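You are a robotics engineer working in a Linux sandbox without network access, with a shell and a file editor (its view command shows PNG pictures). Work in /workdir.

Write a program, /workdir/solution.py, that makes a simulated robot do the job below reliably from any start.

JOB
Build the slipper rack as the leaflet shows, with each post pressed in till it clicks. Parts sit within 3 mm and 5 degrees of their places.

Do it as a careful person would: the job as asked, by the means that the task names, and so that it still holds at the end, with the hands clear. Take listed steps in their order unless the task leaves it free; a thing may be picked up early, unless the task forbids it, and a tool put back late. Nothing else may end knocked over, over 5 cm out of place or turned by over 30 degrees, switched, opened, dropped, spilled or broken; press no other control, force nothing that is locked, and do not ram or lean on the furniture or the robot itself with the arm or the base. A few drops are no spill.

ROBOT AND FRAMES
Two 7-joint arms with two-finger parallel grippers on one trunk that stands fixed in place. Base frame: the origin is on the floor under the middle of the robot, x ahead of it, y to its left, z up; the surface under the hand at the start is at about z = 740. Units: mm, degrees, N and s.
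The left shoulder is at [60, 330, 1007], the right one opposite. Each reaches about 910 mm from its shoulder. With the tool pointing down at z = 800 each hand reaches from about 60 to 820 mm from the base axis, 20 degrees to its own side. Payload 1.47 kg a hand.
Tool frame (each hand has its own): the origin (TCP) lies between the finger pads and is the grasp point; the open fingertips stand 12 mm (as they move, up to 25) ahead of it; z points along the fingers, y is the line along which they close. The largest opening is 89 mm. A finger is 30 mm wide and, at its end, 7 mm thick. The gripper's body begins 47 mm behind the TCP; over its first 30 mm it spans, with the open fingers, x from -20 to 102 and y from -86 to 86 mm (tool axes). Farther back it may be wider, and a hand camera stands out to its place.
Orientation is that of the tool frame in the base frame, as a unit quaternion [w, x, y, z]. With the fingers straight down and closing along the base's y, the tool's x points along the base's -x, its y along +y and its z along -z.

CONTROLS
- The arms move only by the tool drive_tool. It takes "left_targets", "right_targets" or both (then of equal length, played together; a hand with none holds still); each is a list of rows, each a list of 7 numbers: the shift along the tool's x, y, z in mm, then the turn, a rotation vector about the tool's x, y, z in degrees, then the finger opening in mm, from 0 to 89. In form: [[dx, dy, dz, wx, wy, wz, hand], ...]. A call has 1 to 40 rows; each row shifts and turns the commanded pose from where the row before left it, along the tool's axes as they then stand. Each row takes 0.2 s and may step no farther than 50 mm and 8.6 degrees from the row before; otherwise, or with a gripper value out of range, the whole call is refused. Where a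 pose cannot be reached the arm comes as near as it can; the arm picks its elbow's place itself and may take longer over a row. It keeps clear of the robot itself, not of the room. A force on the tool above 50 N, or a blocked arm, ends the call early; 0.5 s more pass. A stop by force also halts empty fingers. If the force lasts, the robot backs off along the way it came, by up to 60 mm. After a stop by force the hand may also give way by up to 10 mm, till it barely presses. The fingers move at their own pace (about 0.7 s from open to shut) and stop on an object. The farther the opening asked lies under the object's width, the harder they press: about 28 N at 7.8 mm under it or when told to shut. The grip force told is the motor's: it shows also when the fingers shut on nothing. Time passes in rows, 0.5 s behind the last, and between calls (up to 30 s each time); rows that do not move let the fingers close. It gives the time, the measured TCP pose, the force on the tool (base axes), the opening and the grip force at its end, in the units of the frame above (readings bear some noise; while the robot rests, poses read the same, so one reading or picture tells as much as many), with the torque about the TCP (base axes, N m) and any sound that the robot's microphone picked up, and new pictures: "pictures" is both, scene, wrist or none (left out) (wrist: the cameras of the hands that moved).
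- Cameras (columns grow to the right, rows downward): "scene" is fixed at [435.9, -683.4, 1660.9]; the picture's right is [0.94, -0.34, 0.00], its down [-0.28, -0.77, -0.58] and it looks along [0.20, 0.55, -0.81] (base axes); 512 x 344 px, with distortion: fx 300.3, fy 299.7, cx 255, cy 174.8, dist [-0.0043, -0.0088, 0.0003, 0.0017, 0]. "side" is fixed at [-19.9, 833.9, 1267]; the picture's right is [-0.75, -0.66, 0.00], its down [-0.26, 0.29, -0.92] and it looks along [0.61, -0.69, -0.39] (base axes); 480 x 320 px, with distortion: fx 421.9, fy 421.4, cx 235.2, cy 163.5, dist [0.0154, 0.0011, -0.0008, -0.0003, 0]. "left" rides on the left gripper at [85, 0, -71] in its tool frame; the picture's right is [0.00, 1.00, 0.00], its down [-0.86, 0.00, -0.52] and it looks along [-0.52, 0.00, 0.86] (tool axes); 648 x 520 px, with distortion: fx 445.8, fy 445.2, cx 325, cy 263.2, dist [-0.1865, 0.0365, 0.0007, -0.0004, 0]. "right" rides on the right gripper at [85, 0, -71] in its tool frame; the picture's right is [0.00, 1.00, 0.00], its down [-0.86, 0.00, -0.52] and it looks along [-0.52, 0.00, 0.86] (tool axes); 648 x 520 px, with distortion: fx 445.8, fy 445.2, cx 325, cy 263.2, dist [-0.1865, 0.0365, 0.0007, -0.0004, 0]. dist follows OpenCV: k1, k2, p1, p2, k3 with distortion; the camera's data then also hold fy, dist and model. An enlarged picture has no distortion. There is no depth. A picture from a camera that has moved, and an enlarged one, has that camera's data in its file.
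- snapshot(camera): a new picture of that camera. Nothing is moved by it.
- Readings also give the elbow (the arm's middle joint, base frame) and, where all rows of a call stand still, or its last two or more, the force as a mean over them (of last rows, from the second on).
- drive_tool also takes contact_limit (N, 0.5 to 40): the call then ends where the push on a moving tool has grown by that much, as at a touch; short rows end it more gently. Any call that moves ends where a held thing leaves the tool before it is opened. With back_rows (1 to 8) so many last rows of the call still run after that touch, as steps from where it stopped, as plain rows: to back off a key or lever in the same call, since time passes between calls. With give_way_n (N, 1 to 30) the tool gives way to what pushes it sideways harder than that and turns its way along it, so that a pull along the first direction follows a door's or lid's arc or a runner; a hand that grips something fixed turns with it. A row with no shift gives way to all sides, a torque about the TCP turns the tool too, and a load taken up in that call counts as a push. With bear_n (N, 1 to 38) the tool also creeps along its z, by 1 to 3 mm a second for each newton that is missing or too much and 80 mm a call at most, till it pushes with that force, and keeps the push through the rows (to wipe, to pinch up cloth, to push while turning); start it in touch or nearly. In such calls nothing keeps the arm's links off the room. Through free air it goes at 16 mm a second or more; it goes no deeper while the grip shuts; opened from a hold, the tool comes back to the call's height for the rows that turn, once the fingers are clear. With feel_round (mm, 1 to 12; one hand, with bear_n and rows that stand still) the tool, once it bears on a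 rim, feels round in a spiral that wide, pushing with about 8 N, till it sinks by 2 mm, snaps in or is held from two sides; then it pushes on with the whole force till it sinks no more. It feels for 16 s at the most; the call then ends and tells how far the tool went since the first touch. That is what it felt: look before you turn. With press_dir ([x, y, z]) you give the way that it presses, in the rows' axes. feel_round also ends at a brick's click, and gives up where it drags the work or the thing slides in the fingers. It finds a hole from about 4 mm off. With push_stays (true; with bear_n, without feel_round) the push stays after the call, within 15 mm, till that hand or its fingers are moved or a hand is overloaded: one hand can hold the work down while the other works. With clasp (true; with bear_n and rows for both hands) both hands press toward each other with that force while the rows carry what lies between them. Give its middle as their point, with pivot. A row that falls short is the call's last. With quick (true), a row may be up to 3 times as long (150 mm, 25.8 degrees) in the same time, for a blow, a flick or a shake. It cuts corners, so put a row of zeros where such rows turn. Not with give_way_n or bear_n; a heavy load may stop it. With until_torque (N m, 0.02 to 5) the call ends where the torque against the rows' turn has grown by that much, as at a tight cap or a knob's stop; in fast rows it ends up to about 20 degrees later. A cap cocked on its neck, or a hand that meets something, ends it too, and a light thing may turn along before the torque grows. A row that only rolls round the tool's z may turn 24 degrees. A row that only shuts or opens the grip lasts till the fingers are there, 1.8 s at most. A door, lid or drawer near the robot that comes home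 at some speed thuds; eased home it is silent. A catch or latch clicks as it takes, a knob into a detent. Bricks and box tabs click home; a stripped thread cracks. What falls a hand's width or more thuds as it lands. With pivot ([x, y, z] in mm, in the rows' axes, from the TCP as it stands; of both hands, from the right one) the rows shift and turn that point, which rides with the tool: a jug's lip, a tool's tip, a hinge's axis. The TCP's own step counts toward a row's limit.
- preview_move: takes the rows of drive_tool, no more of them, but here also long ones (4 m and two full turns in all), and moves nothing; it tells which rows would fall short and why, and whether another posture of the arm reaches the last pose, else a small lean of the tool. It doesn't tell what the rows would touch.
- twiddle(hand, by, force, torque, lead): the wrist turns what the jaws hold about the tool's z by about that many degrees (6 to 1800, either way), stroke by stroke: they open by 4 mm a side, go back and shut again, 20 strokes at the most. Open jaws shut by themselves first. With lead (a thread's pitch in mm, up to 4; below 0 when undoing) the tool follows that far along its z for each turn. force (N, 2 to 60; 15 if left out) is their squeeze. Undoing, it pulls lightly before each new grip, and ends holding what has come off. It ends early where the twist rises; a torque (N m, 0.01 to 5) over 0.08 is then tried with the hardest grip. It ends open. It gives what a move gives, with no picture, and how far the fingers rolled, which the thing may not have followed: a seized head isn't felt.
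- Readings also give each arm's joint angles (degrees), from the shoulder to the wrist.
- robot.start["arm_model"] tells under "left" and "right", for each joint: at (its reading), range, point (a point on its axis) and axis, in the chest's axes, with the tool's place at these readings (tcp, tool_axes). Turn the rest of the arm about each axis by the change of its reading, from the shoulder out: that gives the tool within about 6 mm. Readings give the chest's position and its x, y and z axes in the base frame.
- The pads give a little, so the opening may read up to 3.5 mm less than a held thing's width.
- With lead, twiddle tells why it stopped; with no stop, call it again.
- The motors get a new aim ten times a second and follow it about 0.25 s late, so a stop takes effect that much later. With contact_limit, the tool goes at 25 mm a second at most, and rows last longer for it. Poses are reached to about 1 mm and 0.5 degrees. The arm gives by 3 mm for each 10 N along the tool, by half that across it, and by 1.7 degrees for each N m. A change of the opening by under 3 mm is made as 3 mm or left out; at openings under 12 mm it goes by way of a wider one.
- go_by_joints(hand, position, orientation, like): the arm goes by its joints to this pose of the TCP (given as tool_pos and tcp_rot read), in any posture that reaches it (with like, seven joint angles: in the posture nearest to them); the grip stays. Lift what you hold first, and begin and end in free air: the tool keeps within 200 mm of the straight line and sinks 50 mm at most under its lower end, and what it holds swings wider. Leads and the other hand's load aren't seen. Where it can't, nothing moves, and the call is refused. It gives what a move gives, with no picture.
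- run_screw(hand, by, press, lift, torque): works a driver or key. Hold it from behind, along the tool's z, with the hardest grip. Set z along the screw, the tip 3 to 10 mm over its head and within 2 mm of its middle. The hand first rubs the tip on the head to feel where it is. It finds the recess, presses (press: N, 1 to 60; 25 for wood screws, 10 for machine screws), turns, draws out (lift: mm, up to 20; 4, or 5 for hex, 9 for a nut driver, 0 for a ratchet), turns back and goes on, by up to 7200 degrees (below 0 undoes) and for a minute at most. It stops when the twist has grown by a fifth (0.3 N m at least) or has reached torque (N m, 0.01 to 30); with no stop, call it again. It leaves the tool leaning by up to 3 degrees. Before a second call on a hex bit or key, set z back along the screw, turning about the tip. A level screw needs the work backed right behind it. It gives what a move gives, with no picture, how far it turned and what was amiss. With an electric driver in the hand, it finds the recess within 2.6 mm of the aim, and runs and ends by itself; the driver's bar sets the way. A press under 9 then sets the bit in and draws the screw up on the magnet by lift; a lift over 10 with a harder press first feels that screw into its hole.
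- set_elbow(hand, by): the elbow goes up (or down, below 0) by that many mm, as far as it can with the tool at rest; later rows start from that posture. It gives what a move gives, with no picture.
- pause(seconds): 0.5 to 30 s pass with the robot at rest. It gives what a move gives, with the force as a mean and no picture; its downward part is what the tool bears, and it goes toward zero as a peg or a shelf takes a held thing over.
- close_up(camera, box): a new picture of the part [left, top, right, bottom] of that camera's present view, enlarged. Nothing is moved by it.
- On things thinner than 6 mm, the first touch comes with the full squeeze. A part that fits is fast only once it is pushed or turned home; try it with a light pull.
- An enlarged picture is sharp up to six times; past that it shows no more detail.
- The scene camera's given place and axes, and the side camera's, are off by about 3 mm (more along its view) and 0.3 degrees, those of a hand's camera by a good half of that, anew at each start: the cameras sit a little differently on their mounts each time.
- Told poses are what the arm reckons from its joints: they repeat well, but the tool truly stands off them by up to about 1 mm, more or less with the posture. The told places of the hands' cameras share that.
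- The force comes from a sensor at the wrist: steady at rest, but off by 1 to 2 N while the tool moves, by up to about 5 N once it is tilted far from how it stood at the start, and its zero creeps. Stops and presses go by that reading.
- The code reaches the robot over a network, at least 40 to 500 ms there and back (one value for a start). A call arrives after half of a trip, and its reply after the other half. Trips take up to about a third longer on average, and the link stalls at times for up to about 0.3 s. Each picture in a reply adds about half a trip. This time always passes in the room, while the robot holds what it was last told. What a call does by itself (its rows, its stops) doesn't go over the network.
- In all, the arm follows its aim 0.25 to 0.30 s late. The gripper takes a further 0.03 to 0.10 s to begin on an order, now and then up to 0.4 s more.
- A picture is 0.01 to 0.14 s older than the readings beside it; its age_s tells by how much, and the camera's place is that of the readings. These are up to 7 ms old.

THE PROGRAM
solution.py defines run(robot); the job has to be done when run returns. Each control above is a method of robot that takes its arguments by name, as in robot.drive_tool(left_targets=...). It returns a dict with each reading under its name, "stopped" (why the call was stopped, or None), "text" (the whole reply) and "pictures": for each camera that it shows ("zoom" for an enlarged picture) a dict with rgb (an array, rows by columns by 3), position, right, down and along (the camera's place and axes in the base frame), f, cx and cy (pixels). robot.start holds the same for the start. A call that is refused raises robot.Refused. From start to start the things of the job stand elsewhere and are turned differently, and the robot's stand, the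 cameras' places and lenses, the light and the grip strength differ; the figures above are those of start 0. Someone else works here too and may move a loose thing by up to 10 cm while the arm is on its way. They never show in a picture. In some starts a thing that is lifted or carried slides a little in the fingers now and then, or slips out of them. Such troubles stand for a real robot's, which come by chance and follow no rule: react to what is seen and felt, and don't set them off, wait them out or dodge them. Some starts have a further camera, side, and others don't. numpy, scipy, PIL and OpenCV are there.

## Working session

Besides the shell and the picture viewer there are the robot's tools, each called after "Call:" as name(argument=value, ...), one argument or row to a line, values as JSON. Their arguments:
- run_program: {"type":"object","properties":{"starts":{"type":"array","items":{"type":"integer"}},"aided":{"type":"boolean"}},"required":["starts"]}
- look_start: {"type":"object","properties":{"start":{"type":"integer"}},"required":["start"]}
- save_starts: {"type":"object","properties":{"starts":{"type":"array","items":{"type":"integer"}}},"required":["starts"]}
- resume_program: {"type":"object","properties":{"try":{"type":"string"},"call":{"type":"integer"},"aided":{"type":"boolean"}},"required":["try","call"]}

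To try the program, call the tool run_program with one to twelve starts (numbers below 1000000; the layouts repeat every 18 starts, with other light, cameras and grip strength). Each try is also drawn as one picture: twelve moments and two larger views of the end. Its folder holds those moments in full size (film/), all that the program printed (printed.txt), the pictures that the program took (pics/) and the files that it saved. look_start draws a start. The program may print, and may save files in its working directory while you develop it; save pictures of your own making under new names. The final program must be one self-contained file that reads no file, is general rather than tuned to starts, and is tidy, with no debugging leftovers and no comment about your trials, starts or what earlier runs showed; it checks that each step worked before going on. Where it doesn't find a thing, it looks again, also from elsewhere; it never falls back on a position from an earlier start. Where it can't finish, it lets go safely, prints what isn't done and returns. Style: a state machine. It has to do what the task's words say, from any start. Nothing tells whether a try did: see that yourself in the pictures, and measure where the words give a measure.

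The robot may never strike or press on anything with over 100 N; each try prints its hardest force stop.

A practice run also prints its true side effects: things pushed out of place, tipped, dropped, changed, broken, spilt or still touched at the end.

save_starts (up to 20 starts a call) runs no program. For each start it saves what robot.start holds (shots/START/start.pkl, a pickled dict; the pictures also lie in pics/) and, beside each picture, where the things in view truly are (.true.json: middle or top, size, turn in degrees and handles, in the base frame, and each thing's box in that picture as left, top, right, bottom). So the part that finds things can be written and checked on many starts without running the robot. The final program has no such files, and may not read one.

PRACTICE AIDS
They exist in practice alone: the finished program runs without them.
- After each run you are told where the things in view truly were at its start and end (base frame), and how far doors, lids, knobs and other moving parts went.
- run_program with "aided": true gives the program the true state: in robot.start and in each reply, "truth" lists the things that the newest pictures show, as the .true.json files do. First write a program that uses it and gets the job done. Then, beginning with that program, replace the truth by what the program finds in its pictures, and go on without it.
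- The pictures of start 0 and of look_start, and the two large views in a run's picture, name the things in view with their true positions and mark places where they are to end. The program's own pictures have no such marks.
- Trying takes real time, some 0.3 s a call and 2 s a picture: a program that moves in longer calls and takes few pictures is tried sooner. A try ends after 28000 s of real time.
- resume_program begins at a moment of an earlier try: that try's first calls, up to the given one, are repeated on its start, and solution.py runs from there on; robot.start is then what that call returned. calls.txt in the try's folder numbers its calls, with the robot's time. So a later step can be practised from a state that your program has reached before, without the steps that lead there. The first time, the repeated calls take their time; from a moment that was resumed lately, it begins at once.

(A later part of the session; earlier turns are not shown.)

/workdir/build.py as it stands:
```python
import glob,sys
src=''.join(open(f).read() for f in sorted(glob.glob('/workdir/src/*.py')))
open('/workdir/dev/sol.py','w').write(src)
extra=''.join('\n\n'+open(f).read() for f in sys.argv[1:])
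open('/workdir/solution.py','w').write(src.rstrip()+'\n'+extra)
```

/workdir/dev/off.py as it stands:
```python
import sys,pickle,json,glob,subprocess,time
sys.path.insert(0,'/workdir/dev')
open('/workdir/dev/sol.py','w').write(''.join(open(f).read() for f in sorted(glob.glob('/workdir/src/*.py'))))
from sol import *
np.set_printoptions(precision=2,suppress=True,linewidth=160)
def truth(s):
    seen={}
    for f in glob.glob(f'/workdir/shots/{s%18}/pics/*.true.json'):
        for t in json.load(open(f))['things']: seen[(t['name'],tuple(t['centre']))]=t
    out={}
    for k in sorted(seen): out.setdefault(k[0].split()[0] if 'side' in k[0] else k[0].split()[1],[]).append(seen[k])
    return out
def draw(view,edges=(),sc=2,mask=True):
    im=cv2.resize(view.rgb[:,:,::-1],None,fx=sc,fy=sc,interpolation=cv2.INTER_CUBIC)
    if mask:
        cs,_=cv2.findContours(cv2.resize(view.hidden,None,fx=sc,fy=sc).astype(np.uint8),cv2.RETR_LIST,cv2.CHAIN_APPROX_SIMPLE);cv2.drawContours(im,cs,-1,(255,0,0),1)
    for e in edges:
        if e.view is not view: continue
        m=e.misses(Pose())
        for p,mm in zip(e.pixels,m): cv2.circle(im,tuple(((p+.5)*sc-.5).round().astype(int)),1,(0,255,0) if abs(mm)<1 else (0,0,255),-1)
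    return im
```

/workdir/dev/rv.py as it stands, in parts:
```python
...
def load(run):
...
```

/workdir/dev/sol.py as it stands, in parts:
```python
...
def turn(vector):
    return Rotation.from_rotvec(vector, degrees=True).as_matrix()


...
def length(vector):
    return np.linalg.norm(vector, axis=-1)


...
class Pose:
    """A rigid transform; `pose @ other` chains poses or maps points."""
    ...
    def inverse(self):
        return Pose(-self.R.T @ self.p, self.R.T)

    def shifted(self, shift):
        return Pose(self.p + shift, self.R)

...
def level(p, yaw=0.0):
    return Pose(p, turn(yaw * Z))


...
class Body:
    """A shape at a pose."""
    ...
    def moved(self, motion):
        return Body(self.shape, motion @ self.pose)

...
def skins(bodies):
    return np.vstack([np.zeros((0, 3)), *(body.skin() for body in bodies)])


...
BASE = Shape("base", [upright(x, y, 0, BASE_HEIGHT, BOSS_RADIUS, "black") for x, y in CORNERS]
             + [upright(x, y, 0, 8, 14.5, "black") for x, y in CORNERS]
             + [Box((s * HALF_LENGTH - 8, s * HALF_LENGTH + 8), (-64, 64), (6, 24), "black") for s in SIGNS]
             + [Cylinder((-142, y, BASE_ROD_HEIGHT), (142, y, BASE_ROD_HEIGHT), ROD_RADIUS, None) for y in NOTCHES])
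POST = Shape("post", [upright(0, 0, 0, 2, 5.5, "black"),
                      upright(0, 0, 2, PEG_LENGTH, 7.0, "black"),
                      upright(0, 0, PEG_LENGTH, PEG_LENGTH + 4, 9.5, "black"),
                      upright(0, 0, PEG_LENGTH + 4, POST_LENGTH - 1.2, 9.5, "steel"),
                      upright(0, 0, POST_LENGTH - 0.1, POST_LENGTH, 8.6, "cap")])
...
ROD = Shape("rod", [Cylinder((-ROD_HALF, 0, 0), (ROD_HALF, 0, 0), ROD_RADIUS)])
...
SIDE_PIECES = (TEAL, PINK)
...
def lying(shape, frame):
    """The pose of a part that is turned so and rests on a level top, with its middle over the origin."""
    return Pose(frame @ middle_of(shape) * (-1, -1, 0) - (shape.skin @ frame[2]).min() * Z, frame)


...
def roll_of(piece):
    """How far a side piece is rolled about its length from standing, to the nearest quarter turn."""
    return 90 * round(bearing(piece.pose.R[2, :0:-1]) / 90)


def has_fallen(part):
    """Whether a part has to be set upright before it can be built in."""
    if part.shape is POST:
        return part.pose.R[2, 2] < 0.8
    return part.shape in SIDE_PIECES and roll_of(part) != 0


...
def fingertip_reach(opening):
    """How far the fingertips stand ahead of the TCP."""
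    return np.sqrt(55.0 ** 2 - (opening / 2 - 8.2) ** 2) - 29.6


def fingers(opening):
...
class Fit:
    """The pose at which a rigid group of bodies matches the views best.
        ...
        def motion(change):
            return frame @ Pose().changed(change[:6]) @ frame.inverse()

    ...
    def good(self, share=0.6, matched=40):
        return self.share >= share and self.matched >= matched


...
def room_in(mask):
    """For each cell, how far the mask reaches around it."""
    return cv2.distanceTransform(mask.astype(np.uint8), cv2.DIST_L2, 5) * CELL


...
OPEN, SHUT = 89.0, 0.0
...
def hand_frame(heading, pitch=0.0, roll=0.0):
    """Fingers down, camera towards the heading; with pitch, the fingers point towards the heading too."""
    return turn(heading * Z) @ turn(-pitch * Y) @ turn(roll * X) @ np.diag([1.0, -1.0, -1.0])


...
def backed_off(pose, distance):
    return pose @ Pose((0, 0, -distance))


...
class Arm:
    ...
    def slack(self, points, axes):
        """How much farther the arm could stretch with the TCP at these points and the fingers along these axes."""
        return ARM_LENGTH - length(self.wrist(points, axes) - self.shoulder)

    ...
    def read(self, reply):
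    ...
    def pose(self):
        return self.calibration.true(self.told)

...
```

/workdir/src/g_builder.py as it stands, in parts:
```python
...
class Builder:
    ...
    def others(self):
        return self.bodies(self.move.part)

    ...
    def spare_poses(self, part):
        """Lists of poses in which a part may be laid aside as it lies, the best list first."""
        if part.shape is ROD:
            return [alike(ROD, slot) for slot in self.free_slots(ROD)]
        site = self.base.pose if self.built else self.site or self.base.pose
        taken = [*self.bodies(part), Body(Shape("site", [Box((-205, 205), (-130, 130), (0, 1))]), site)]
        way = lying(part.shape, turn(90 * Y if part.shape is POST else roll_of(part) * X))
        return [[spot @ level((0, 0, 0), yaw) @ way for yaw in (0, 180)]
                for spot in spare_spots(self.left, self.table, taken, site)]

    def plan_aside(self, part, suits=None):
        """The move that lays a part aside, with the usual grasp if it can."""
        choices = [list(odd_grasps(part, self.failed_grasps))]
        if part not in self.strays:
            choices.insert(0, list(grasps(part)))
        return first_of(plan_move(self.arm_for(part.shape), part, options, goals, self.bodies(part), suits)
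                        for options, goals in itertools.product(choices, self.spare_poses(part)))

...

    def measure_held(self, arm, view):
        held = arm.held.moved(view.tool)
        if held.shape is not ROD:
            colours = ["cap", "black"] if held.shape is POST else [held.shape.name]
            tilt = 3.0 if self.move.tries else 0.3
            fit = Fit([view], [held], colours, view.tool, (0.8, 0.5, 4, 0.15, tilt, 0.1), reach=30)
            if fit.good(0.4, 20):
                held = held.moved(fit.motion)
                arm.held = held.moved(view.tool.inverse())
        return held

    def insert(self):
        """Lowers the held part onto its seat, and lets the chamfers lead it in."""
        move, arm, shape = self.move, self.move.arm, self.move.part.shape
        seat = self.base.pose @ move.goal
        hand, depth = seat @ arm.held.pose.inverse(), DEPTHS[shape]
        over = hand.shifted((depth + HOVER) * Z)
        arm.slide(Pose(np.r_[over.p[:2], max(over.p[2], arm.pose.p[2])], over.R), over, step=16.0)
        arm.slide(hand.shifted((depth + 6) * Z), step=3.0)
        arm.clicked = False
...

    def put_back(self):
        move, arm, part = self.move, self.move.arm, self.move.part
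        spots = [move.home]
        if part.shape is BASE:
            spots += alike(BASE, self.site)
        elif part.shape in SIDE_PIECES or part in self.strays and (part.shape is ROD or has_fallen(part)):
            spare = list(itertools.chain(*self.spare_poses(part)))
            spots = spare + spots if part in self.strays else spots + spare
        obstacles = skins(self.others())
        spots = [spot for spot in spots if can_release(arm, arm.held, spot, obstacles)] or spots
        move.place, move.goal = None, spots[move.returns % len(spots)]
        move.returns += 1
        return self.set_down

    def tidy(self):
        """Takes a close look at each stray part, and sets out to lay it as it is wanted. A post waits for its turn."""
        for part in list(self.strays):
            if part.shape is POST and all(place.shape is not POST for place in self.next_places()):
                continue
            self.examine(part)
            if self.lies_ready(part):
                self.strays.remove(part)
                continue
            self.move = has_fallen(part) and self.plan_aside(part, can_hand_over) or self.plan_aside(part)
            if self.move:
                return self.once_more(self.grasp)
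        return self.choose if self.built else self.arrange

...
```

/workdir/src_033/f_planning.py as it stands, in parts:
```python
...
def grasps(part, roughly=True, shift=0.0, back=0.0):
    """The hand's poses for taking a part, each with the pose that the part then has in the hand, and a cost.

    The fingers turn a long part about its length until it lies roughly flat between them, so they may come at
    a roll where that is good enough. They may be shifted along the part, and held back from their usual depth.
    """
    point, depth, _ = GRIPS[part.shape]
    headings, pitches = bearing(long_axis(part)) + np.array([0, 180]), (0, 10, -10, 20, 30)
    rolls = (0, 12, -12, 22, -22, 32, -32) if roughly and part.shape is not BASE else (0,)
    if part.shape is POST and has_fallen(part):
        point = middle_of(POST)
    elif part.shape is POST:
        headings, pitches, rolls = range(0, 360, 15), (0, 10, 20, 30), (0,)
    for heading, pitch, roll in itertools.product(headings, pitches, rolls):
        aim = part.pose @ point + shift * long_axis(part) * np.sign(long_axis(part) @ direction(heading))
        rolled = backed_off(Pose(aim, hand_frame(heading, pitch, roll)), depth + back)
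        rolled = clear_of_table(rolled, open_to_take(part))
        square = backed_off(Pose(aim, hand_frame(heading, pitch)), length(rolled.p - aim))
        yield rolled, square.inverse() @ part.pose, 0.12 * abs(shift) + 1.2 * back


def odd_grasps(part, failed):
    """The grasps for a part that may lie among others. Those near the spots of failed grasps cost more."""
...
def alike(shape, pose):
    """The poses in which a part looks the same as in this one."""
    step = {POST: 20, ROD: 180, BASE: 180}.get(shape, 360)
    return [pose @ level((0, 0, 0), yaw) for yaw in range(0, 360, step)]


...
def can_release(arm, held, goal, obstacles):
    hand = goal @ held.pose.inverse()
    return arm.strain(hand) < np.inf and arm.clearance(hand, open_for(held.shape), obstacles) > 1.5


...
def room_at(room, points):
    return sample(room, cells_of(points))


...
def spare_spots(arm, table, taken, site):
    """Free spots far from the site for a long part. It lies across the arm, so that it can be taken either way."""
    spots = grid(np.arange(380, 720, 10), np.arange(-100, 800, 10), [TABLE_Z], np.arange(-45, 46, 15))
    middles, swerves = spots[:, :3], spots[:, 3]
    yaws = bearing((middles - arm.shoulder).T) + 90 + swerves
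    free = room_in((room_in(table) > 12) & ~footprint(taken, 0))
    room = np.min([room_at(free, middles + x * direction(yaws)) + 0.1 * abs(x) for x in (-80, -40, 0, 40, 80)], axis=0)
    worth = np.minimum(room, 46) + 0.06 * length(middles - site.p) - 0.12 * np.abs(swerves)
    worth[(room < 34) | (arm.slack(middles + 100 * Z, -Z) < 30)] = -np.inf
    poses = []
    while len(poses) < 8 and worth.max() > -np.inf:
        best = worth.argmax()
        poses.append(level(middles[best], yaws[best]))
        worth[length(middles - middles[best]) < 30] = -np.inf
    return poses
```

View /workdir/v/a.png

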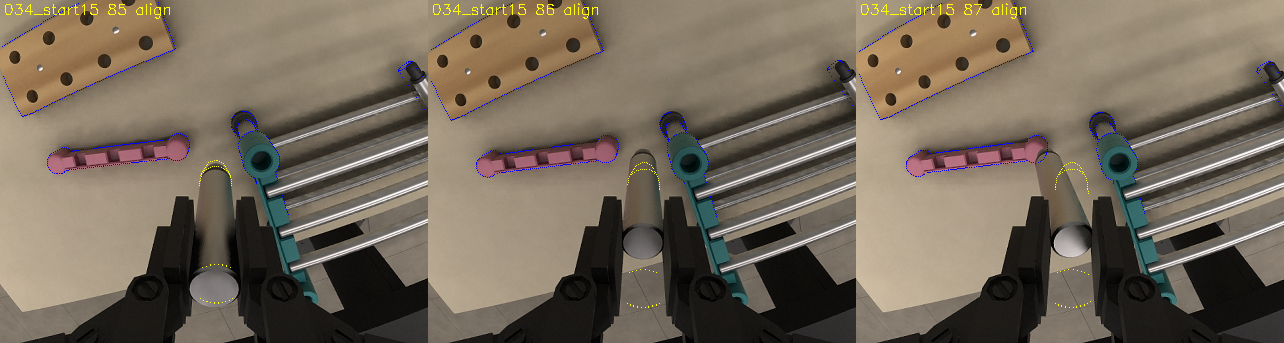

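```bash
cd /workdir && python - <<'E'
s=open('src/f_planning.py').read()
s=s.replace("""        square = backed_off(Pose(aim, hand_frame(heading, pitch)), length(rolled.p - aim))
        yield rolled, square.inverse() @ part.pose, 0.12 * abs(shift) + 1.2 * back
""","""        square = backed_off(Pose(aim, hand_frame(heading, pitch)), length(rolled.p - aim))
        past_middle = fingertip_reach(SHUT) + 10 * abs(np.tan(np.radians(pitch))) - length(rolled.p - aim)
        if past_middle > 0.7 or part.shape in SIDE_PIECES and not has_fallen(part):
            yield rolled, square.inverse() @ part.pose, 0.12 * abs(shift) + 1.2 * back
""")
s=s.replace("""    worth = np.minimum(room, 46) + 0.06 * length(middles - site.p) - 0.12 * np.abs(swerves)
    worth[(room < 34) | (arm.slack(middles + 100 * Z, -Z) < 30)] = -np.inf
""","""    slack, inland = arm.slack(middles + 100 * Z, -Z), room_at(room_in(table), middles)
    worth = np.minimum(room, 46) + 0.06 * length(middles - site.p) - 0.12 * np.abs(swerves)
    worth += 0.1 * np.minimum(inland, 170) + 0.08 * np.minimum(slack, 130)
    worth[(room < 34) | (slack < 30)] = -np.inf
""")
open('src/f_planning.py','w').write(s)
s=open('src/g_builder.py').read()
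old=s[s.index("    def measure_held"):s.index("    def insert")]
new='''    def measure_held(self, arm, view):
        """Where the held part is, which may have slid in the fingers."""
        colours = ["cap", "black"] if arm.held.shape is POST else [arm.held.shape.name]
        spreads = (0.8, 0.5, 4, 0.15, 3.0 if self.move.tries else 0.3, 0.1)
        for slide in {POST: (0, 7, 14, 21), ROD: ()}.get(arm.held.shape, (0,)):
            held = arm.held.moved(view.tool.shifted(-slide * Z))
            fit = Fit([view], [held], colours, view.tool, spreads, reach=30)
            if fit.good(0.4, 20):
                arm.held = held.moved(view.tool.inverse() @ fit.motion)
                break
        return arm.held.moved(view.tool)

'''
s=s.replace(old,new)
old=s[s.index("    def put_back"):s.index("    def tidy")]
new='''    def put_back(self):
        """Takes the held part back. Where that keeps failing, it is left wherever it comes to rest, as a stray."""
        move, arm, part = self.move, self.move.arm, self.move.part
        if move.returns > 1 and part not in (self.base, *self.strays):
            self.strays.append(part)
        if part is self.base:
            spots = [move.home, *alike(BASE, self.site)]
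        elif part not in self.strays:
            spots = [move.home, *(itertools.chain(*self.spare_poses(part)) if part.shape in SIDE_PIECES else ())]
        elif part.shape is POST and not has_fallen(part) and not move.returns:
            spots = [move.home]
        else:
            spots = [*itertools.chain(*self.spare_poses(part)), move.home]
        obstacles = skins(self.others())
        spots = [spot for spot in spots if can_release(arm, arm.held, spot, obstacles)] or spots
        move.place, move.goal = None, spots[move.returns % len(spots)]
        move.returns += 1
        return self.set_down

'''
s=s.replace(old,new)
old=s[s.index("        way = lying(part.shape, turn(90 * Y"):s.index("    def plan_aside")]
new='''        ways = [lying(part.shape, turn(90 * Y if part.shape is POST else roll_of(part) * X))]
        if part.shape is POST and not has_fallen(part):
            ways = alike(POST, lying(POST, turn(30 * Y)))
        return [[spot @ level((0, 0, 0), yaw) @ way for yaw in (0, 180) for way in ways]
                for spot in spare_spots(self.left, self.table, taken, site)]

'''
s=s.replace(old,new)
open('src/g_builder.py','w').write(s)
E
python -c "
import numpy as np
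f=lambda o:np.sqrt(55.0 ** 2 - (o / 2 - 8.2) ** 2) - 29.6
print([round(f(o),1) for o in (0,13,19,24,29,32,38)])"
python build.py && (timeout 500 python dev/t5.py 0 1 2 3 4 5 6 7 8 > /tmp/a.txt & timeout 500 python dev/t5.py 9 10 11 12 13 14 15 16 17 > /tmp/b.txt; wait; cat /tmp/a.txt /tmp/b.txt | sed -E 's/ (po|ro)[0-9]+\/[0-9]+//g' | cut -c1-160); python dev/t5.py 0 1 3 5 7 8 9 10 12 >/dev/null
```

```text
[np.float64(24.8), np.float64(25.4), np.float64(25.4), np.float64(25.3), np.float64(25.0), np.float64(24.8), np.float64(24.3)]
0 (array([516.,  66.]), 90) 3s  *te1/1 *te1/1 *pi1/0 *ba25/11 te1/0 te1/0 pi9/0 pi0/0
1 (array([460.,  58.]), 90) 2s  *te1/1 *ba1/1 te1/0 te1/0 pi8/0 pi13/19
2 (array([460., 130.]), 90) 2s  *ba1/1 te1/0 te1/0 pi4/0 pi1/0
3 (array([516., 154.]), 90) 2s  *te0/1 *ba0/1 te1/0 te1/0 pi2/0 pi5/0
4 (array([460.,  66.]), 90) 2s  *ba0/1 te1/0 te1/0 pi1/0 pi13/9
5 (array([516.,  58.]), 90) 2s  *pi0/1 *ba1/1 te1/0 te3/0 pi1/0 pi13/0
6 (array([516.,  18.]), 66) 2s  *pi0/1 *ba1/1 te1/0 te1/0 pi6/0 pi1/0
7 (array([516.,  82.]), 90) 2s  *ba1/1 te1/0 te1/0 pi1/0 *pi33/1 pi1/0
8 (array([548.,  42.]), 48) 2s  *ba1/1 te1/0 te1/0 pi1/0 *pi35/1 pi1/0
9 (array([516.,  66.]), 90) 3s  *te0/1 *pi1/1 *pi1/0 *ba13/11 te0/0 te1/0 pi1/0 pi0/0
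10 (array([516.,  98.]), 90) 2s  *ba0/1 te1/0 te7/0 pi1/0 *pi48/31 pi1/0
11 (array([460.,  34.]), 90) 2s  *ba1/1 te1/0 te1/0 pi1/0 pi1/0
12 (array([460., 154.]), 90) 2s  *te1/1 *ba1/1 te6/0 te1/0 pi0/10 *pi36/1 pi1/0
13 (array([476.,  42.]), 84) 2s  *te1/1 *ba1/1 te1/0 te10/10 pi1/0 pi1/0
14 (array([516., 122.]), 90) 2s  *ba1/1 te1/0 te1/0 pi2/0 pi4/0
15 (array([516.,  50.]), 90) 2s  *ba1/1 te1/0 te1/0 pi1/0 pi30/30
16 (array([516.,  10.]), 90) 2s  *ba0/1 te1/0 te1/0 pi11/10 pi1/0
17 (array([476.,  34.]), 96) 2s  *ba1/0 te3/0 te1/1 pi1/0 pi1/1
```

View /workdir/v/a.png

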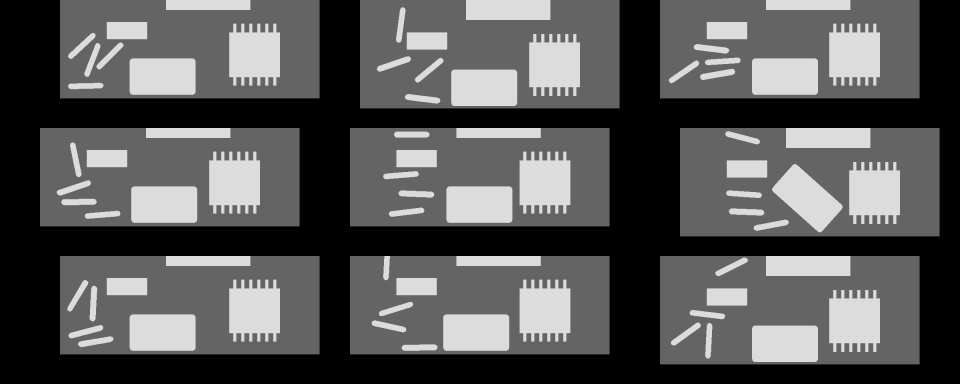

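```bash
cd /workdir && cat > dev/t12.py <<'E'
from rv import *
import collections
cnt=collections.Counter()
for run in sys.argv[1:]:
    for i,v in enumerate(load(run)):
        if v.state=='align' and v.held and v.held.shape is POST:
            out=[]
            for slide in (0,7,14,21):
                held=Body(POST,v.held.pose.shifted(-slide*Z))
                f=Fit([v],[held],['cap','black'],v.tool,(0.8,0.5,4,0.15,0.3,0.1),reach=30)
                out.append((round(v.held.pose.p[2]-(f.motion@held.pose).p[2],1),round(f.share,2),f.matched,f.good(0.4,20)))
            first=next((k for k,o in enumerate(out) if o[3]),None);cnt[first]+=1
            false=[o for o in out[1:] if o[3] and out[0][3] and abs(o[0]-out[0][0])>3]
            cnt['false']+=bool(false)
            if first!=0 or false: print(run,i,[(float(o[0]),o[1],o[2]) for o in out])
print(cnt)
E
(timeout 570 python dev/t12.py $(cd runs; ls -d 020_*) > /tmp/a.txt & timeout 570 python dev/t12.py $(cd runs; ls -d 034_* 029* 030*) > /tmp/b.txt; wait; cat /tmp/a.txt /tmp/b.txt)
```

```text
020_start46 33 [(-0.7, 0.38, 20), (0.1, 0.37, 20), (16.8, 0.12, 8), (18.6, 0.13, 9)]
020_start47 33 [(-0.7, 0.62, 35), (-0.6, 0.65, 37), (14.0, 0.43, 29), (14.5, 0.45, 30)]
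020_start47 66 [(-1.1, 0.86, 49), (-1.1, 0.84, 48), (-1.0, 0.84, 48), (4.1, 0.52, 28)]
020_start48 26 [(-1.1, 0.74, 42), (-1.0, 0.74, 42), (1.9, 0.4, 23), (12.3, 0.48, 28)]
020_start50 27 [(-0.8, 0.83, 48), (-0.8, 0.83, 48), (-0.7, 0.81, 47), (4.3, 0.5, 28)]
020_start50 60 [(-1.4, 0.56, 29), (-0.8, 0.55, 29), (15.9, 0.09, 6), (4.0, 0.43, 25)]
020_start51 61 [(-0.7, 0.7, 37), (-0.1, 0.68, 36), (0.6, 0.72, 38), (4.2, 0.44, 27)]
020_start52 24 [(0.0, 0.26, 14), (1.1, 0.27, 15), (14.0, 0.12, 8), (15.5, 0.11, 7)]
020_start52 51 [(0.8, 0.16, 9), (3.9, 0.27, 16), (21.0, 0.16, 9), (23.0, 0.15, 9)]
020_start53 30 [(-1.5, 0.84, 49), (-1.4, 0.84, 49), (-1.4, 0.84, 49), (4.0, 0.5, 30)]
020_start54 36 [(-1.2, 0.29, 17), (-1.1, 0.28, 17), (-0.9, 0.3, 18), (1.7, 0.26, 15)]
020_start54 39 [(-1.6, 0.82, 49), (-1.6, 0.82, 49), (-1.5, 0.8, 48), (3.8, 0.49, 29)]
020_start54 63 [(0.4, 0.33, 18), (1.2, 0.36, 20), (15.1, 0.23, 15), (16.2, 0.23, 15)]
020_start54 72 [(-1.5, 0.62, 33), (-0.8, 0.62, 33), (2.3, 0.45, 26), (7.8, 0.38, 25)]
020_start55 56 [(0.2, 0.86, 50), (0.3, 0.86, 51), (2.4, 0.68, 41), (15.3, 0.45, 30)]
020_start61 27 [(-1.0, 0.65, 37), (-0.9, 0.65, 37), (-0.8, 0.65, 37), (2.1, 0.55, 31)]
020_start61 62 [(-1.3, 0.74, 40), (-0.7, 0.75, 39), (2.7, 0.44, 26), (8.3, 0.35, 23)]
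020_start62 24 [(-1.0, 0.9, 53), (-0.9, 0.9, 53), (-0.9, 0.9, 53), (2.2, 0.54, 32)]
020_start62 30 [(-0.5, 0.79, 46), (-0.5, 0.79, 46), (4.7, 0.48, 24), (6.2, 0.43, 23)]
020_start62 54 [(-1.5, 0.79, 45), (-1.4, 0.79, 45), (1.9, 0.58, 33), (4.5, 0.41, 29)]
Counter({0: 86, 'false': 15, None: 5})
029_start6 4 [(3.2, 0.3, 18), (4.0, 0.34, 21), (5.2, 0.31, 19), (21.4, 0.03, 2)]
034_start15 80 [(2.4, 0.76, 48), (3.0, 0.76, 48), (3.7, 0.82, 51), (6.7, 0.43, 28)]
034_start15 86 [(6.7, 0.11, 7), (9.4, 0.11, 7), (25.2, 0.64, 39), (26.3, 0.64, 39)]
034_start15 87 [(7.4, 0.03, 2), (15.6, 0.1, 6), (19.7, 0.14, 9), (27.7, 0.31, 20)]
034_start15 88 [(-0.0, 0.0, 0), (15.6, 0.06, 4), (18.8, 0.09, 6), (27.8, 0.31, 20)]
034_start3 69 [(0.3, 0.4, 23), (1.1, 0.39, 23), (5.0, 0.19, 12), (9.3, 0.14, 9)]
034_start3 72 [(-0.0, 0.61, 34), (3.3, 0.66, 40), (5.1, 0.5, 31), (9.0, 0.42, 27)]
034_start5 29 [(0.1, 0.9, 52), (0.1, 0.9, 52), (14.8, 0.45, 31), (15.0, 0.42, 30)]
034_start9 57 [(-1.1, 0.29, 16), (0.7, 0.33, 18), (14.8, 0.13, 8), (26.7, 0.15, 9)]
Counter({0: 54, None: 5, 'false': 3, 2: 1})
```

```bash
cd /workdir && python - <<'E'
s=open('src/g_builder.py').read()
old=s[s.index("    def measure_held"):s.index("    def insert")]
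new='''    def measure_held(self, arm, view):
        """Where the held part is. It may have slid in the fingers, the more so if it did not go in before."""
        shape = arm.held.shape
        if shape is not ROD:
            slides, tilt = ((0, 10, 20), 3.0) if self.move.tries else ((0,), 0.3)
            guesses = [arm.held.moved(view.tool.shifted(-slide * Z)) for slide in slides]
            fits = [Fit([view], [held], ["cap", "black"] if shape is POST else [shape.name], view.tool,
                        (0.8, 0.5, 4, 0.15, tilt, 0.1), reach=30) for held in guesses]
            fit, held = max(zip(fits, guesses), key=lambda result: result[0].share)
            if fit.good(0.4, 20):
                arm.held = held.moved(view.tool.inverse() @ fit.motion)
        return arm.held.moved(view.tool)

'''
s=s.replace(old,new)
open('src/g_builder.py','w').write(s)
E
rm -rf src_034; cp -r src src_034; python build.py dev/devlog.py
```

```text
(no output)
```

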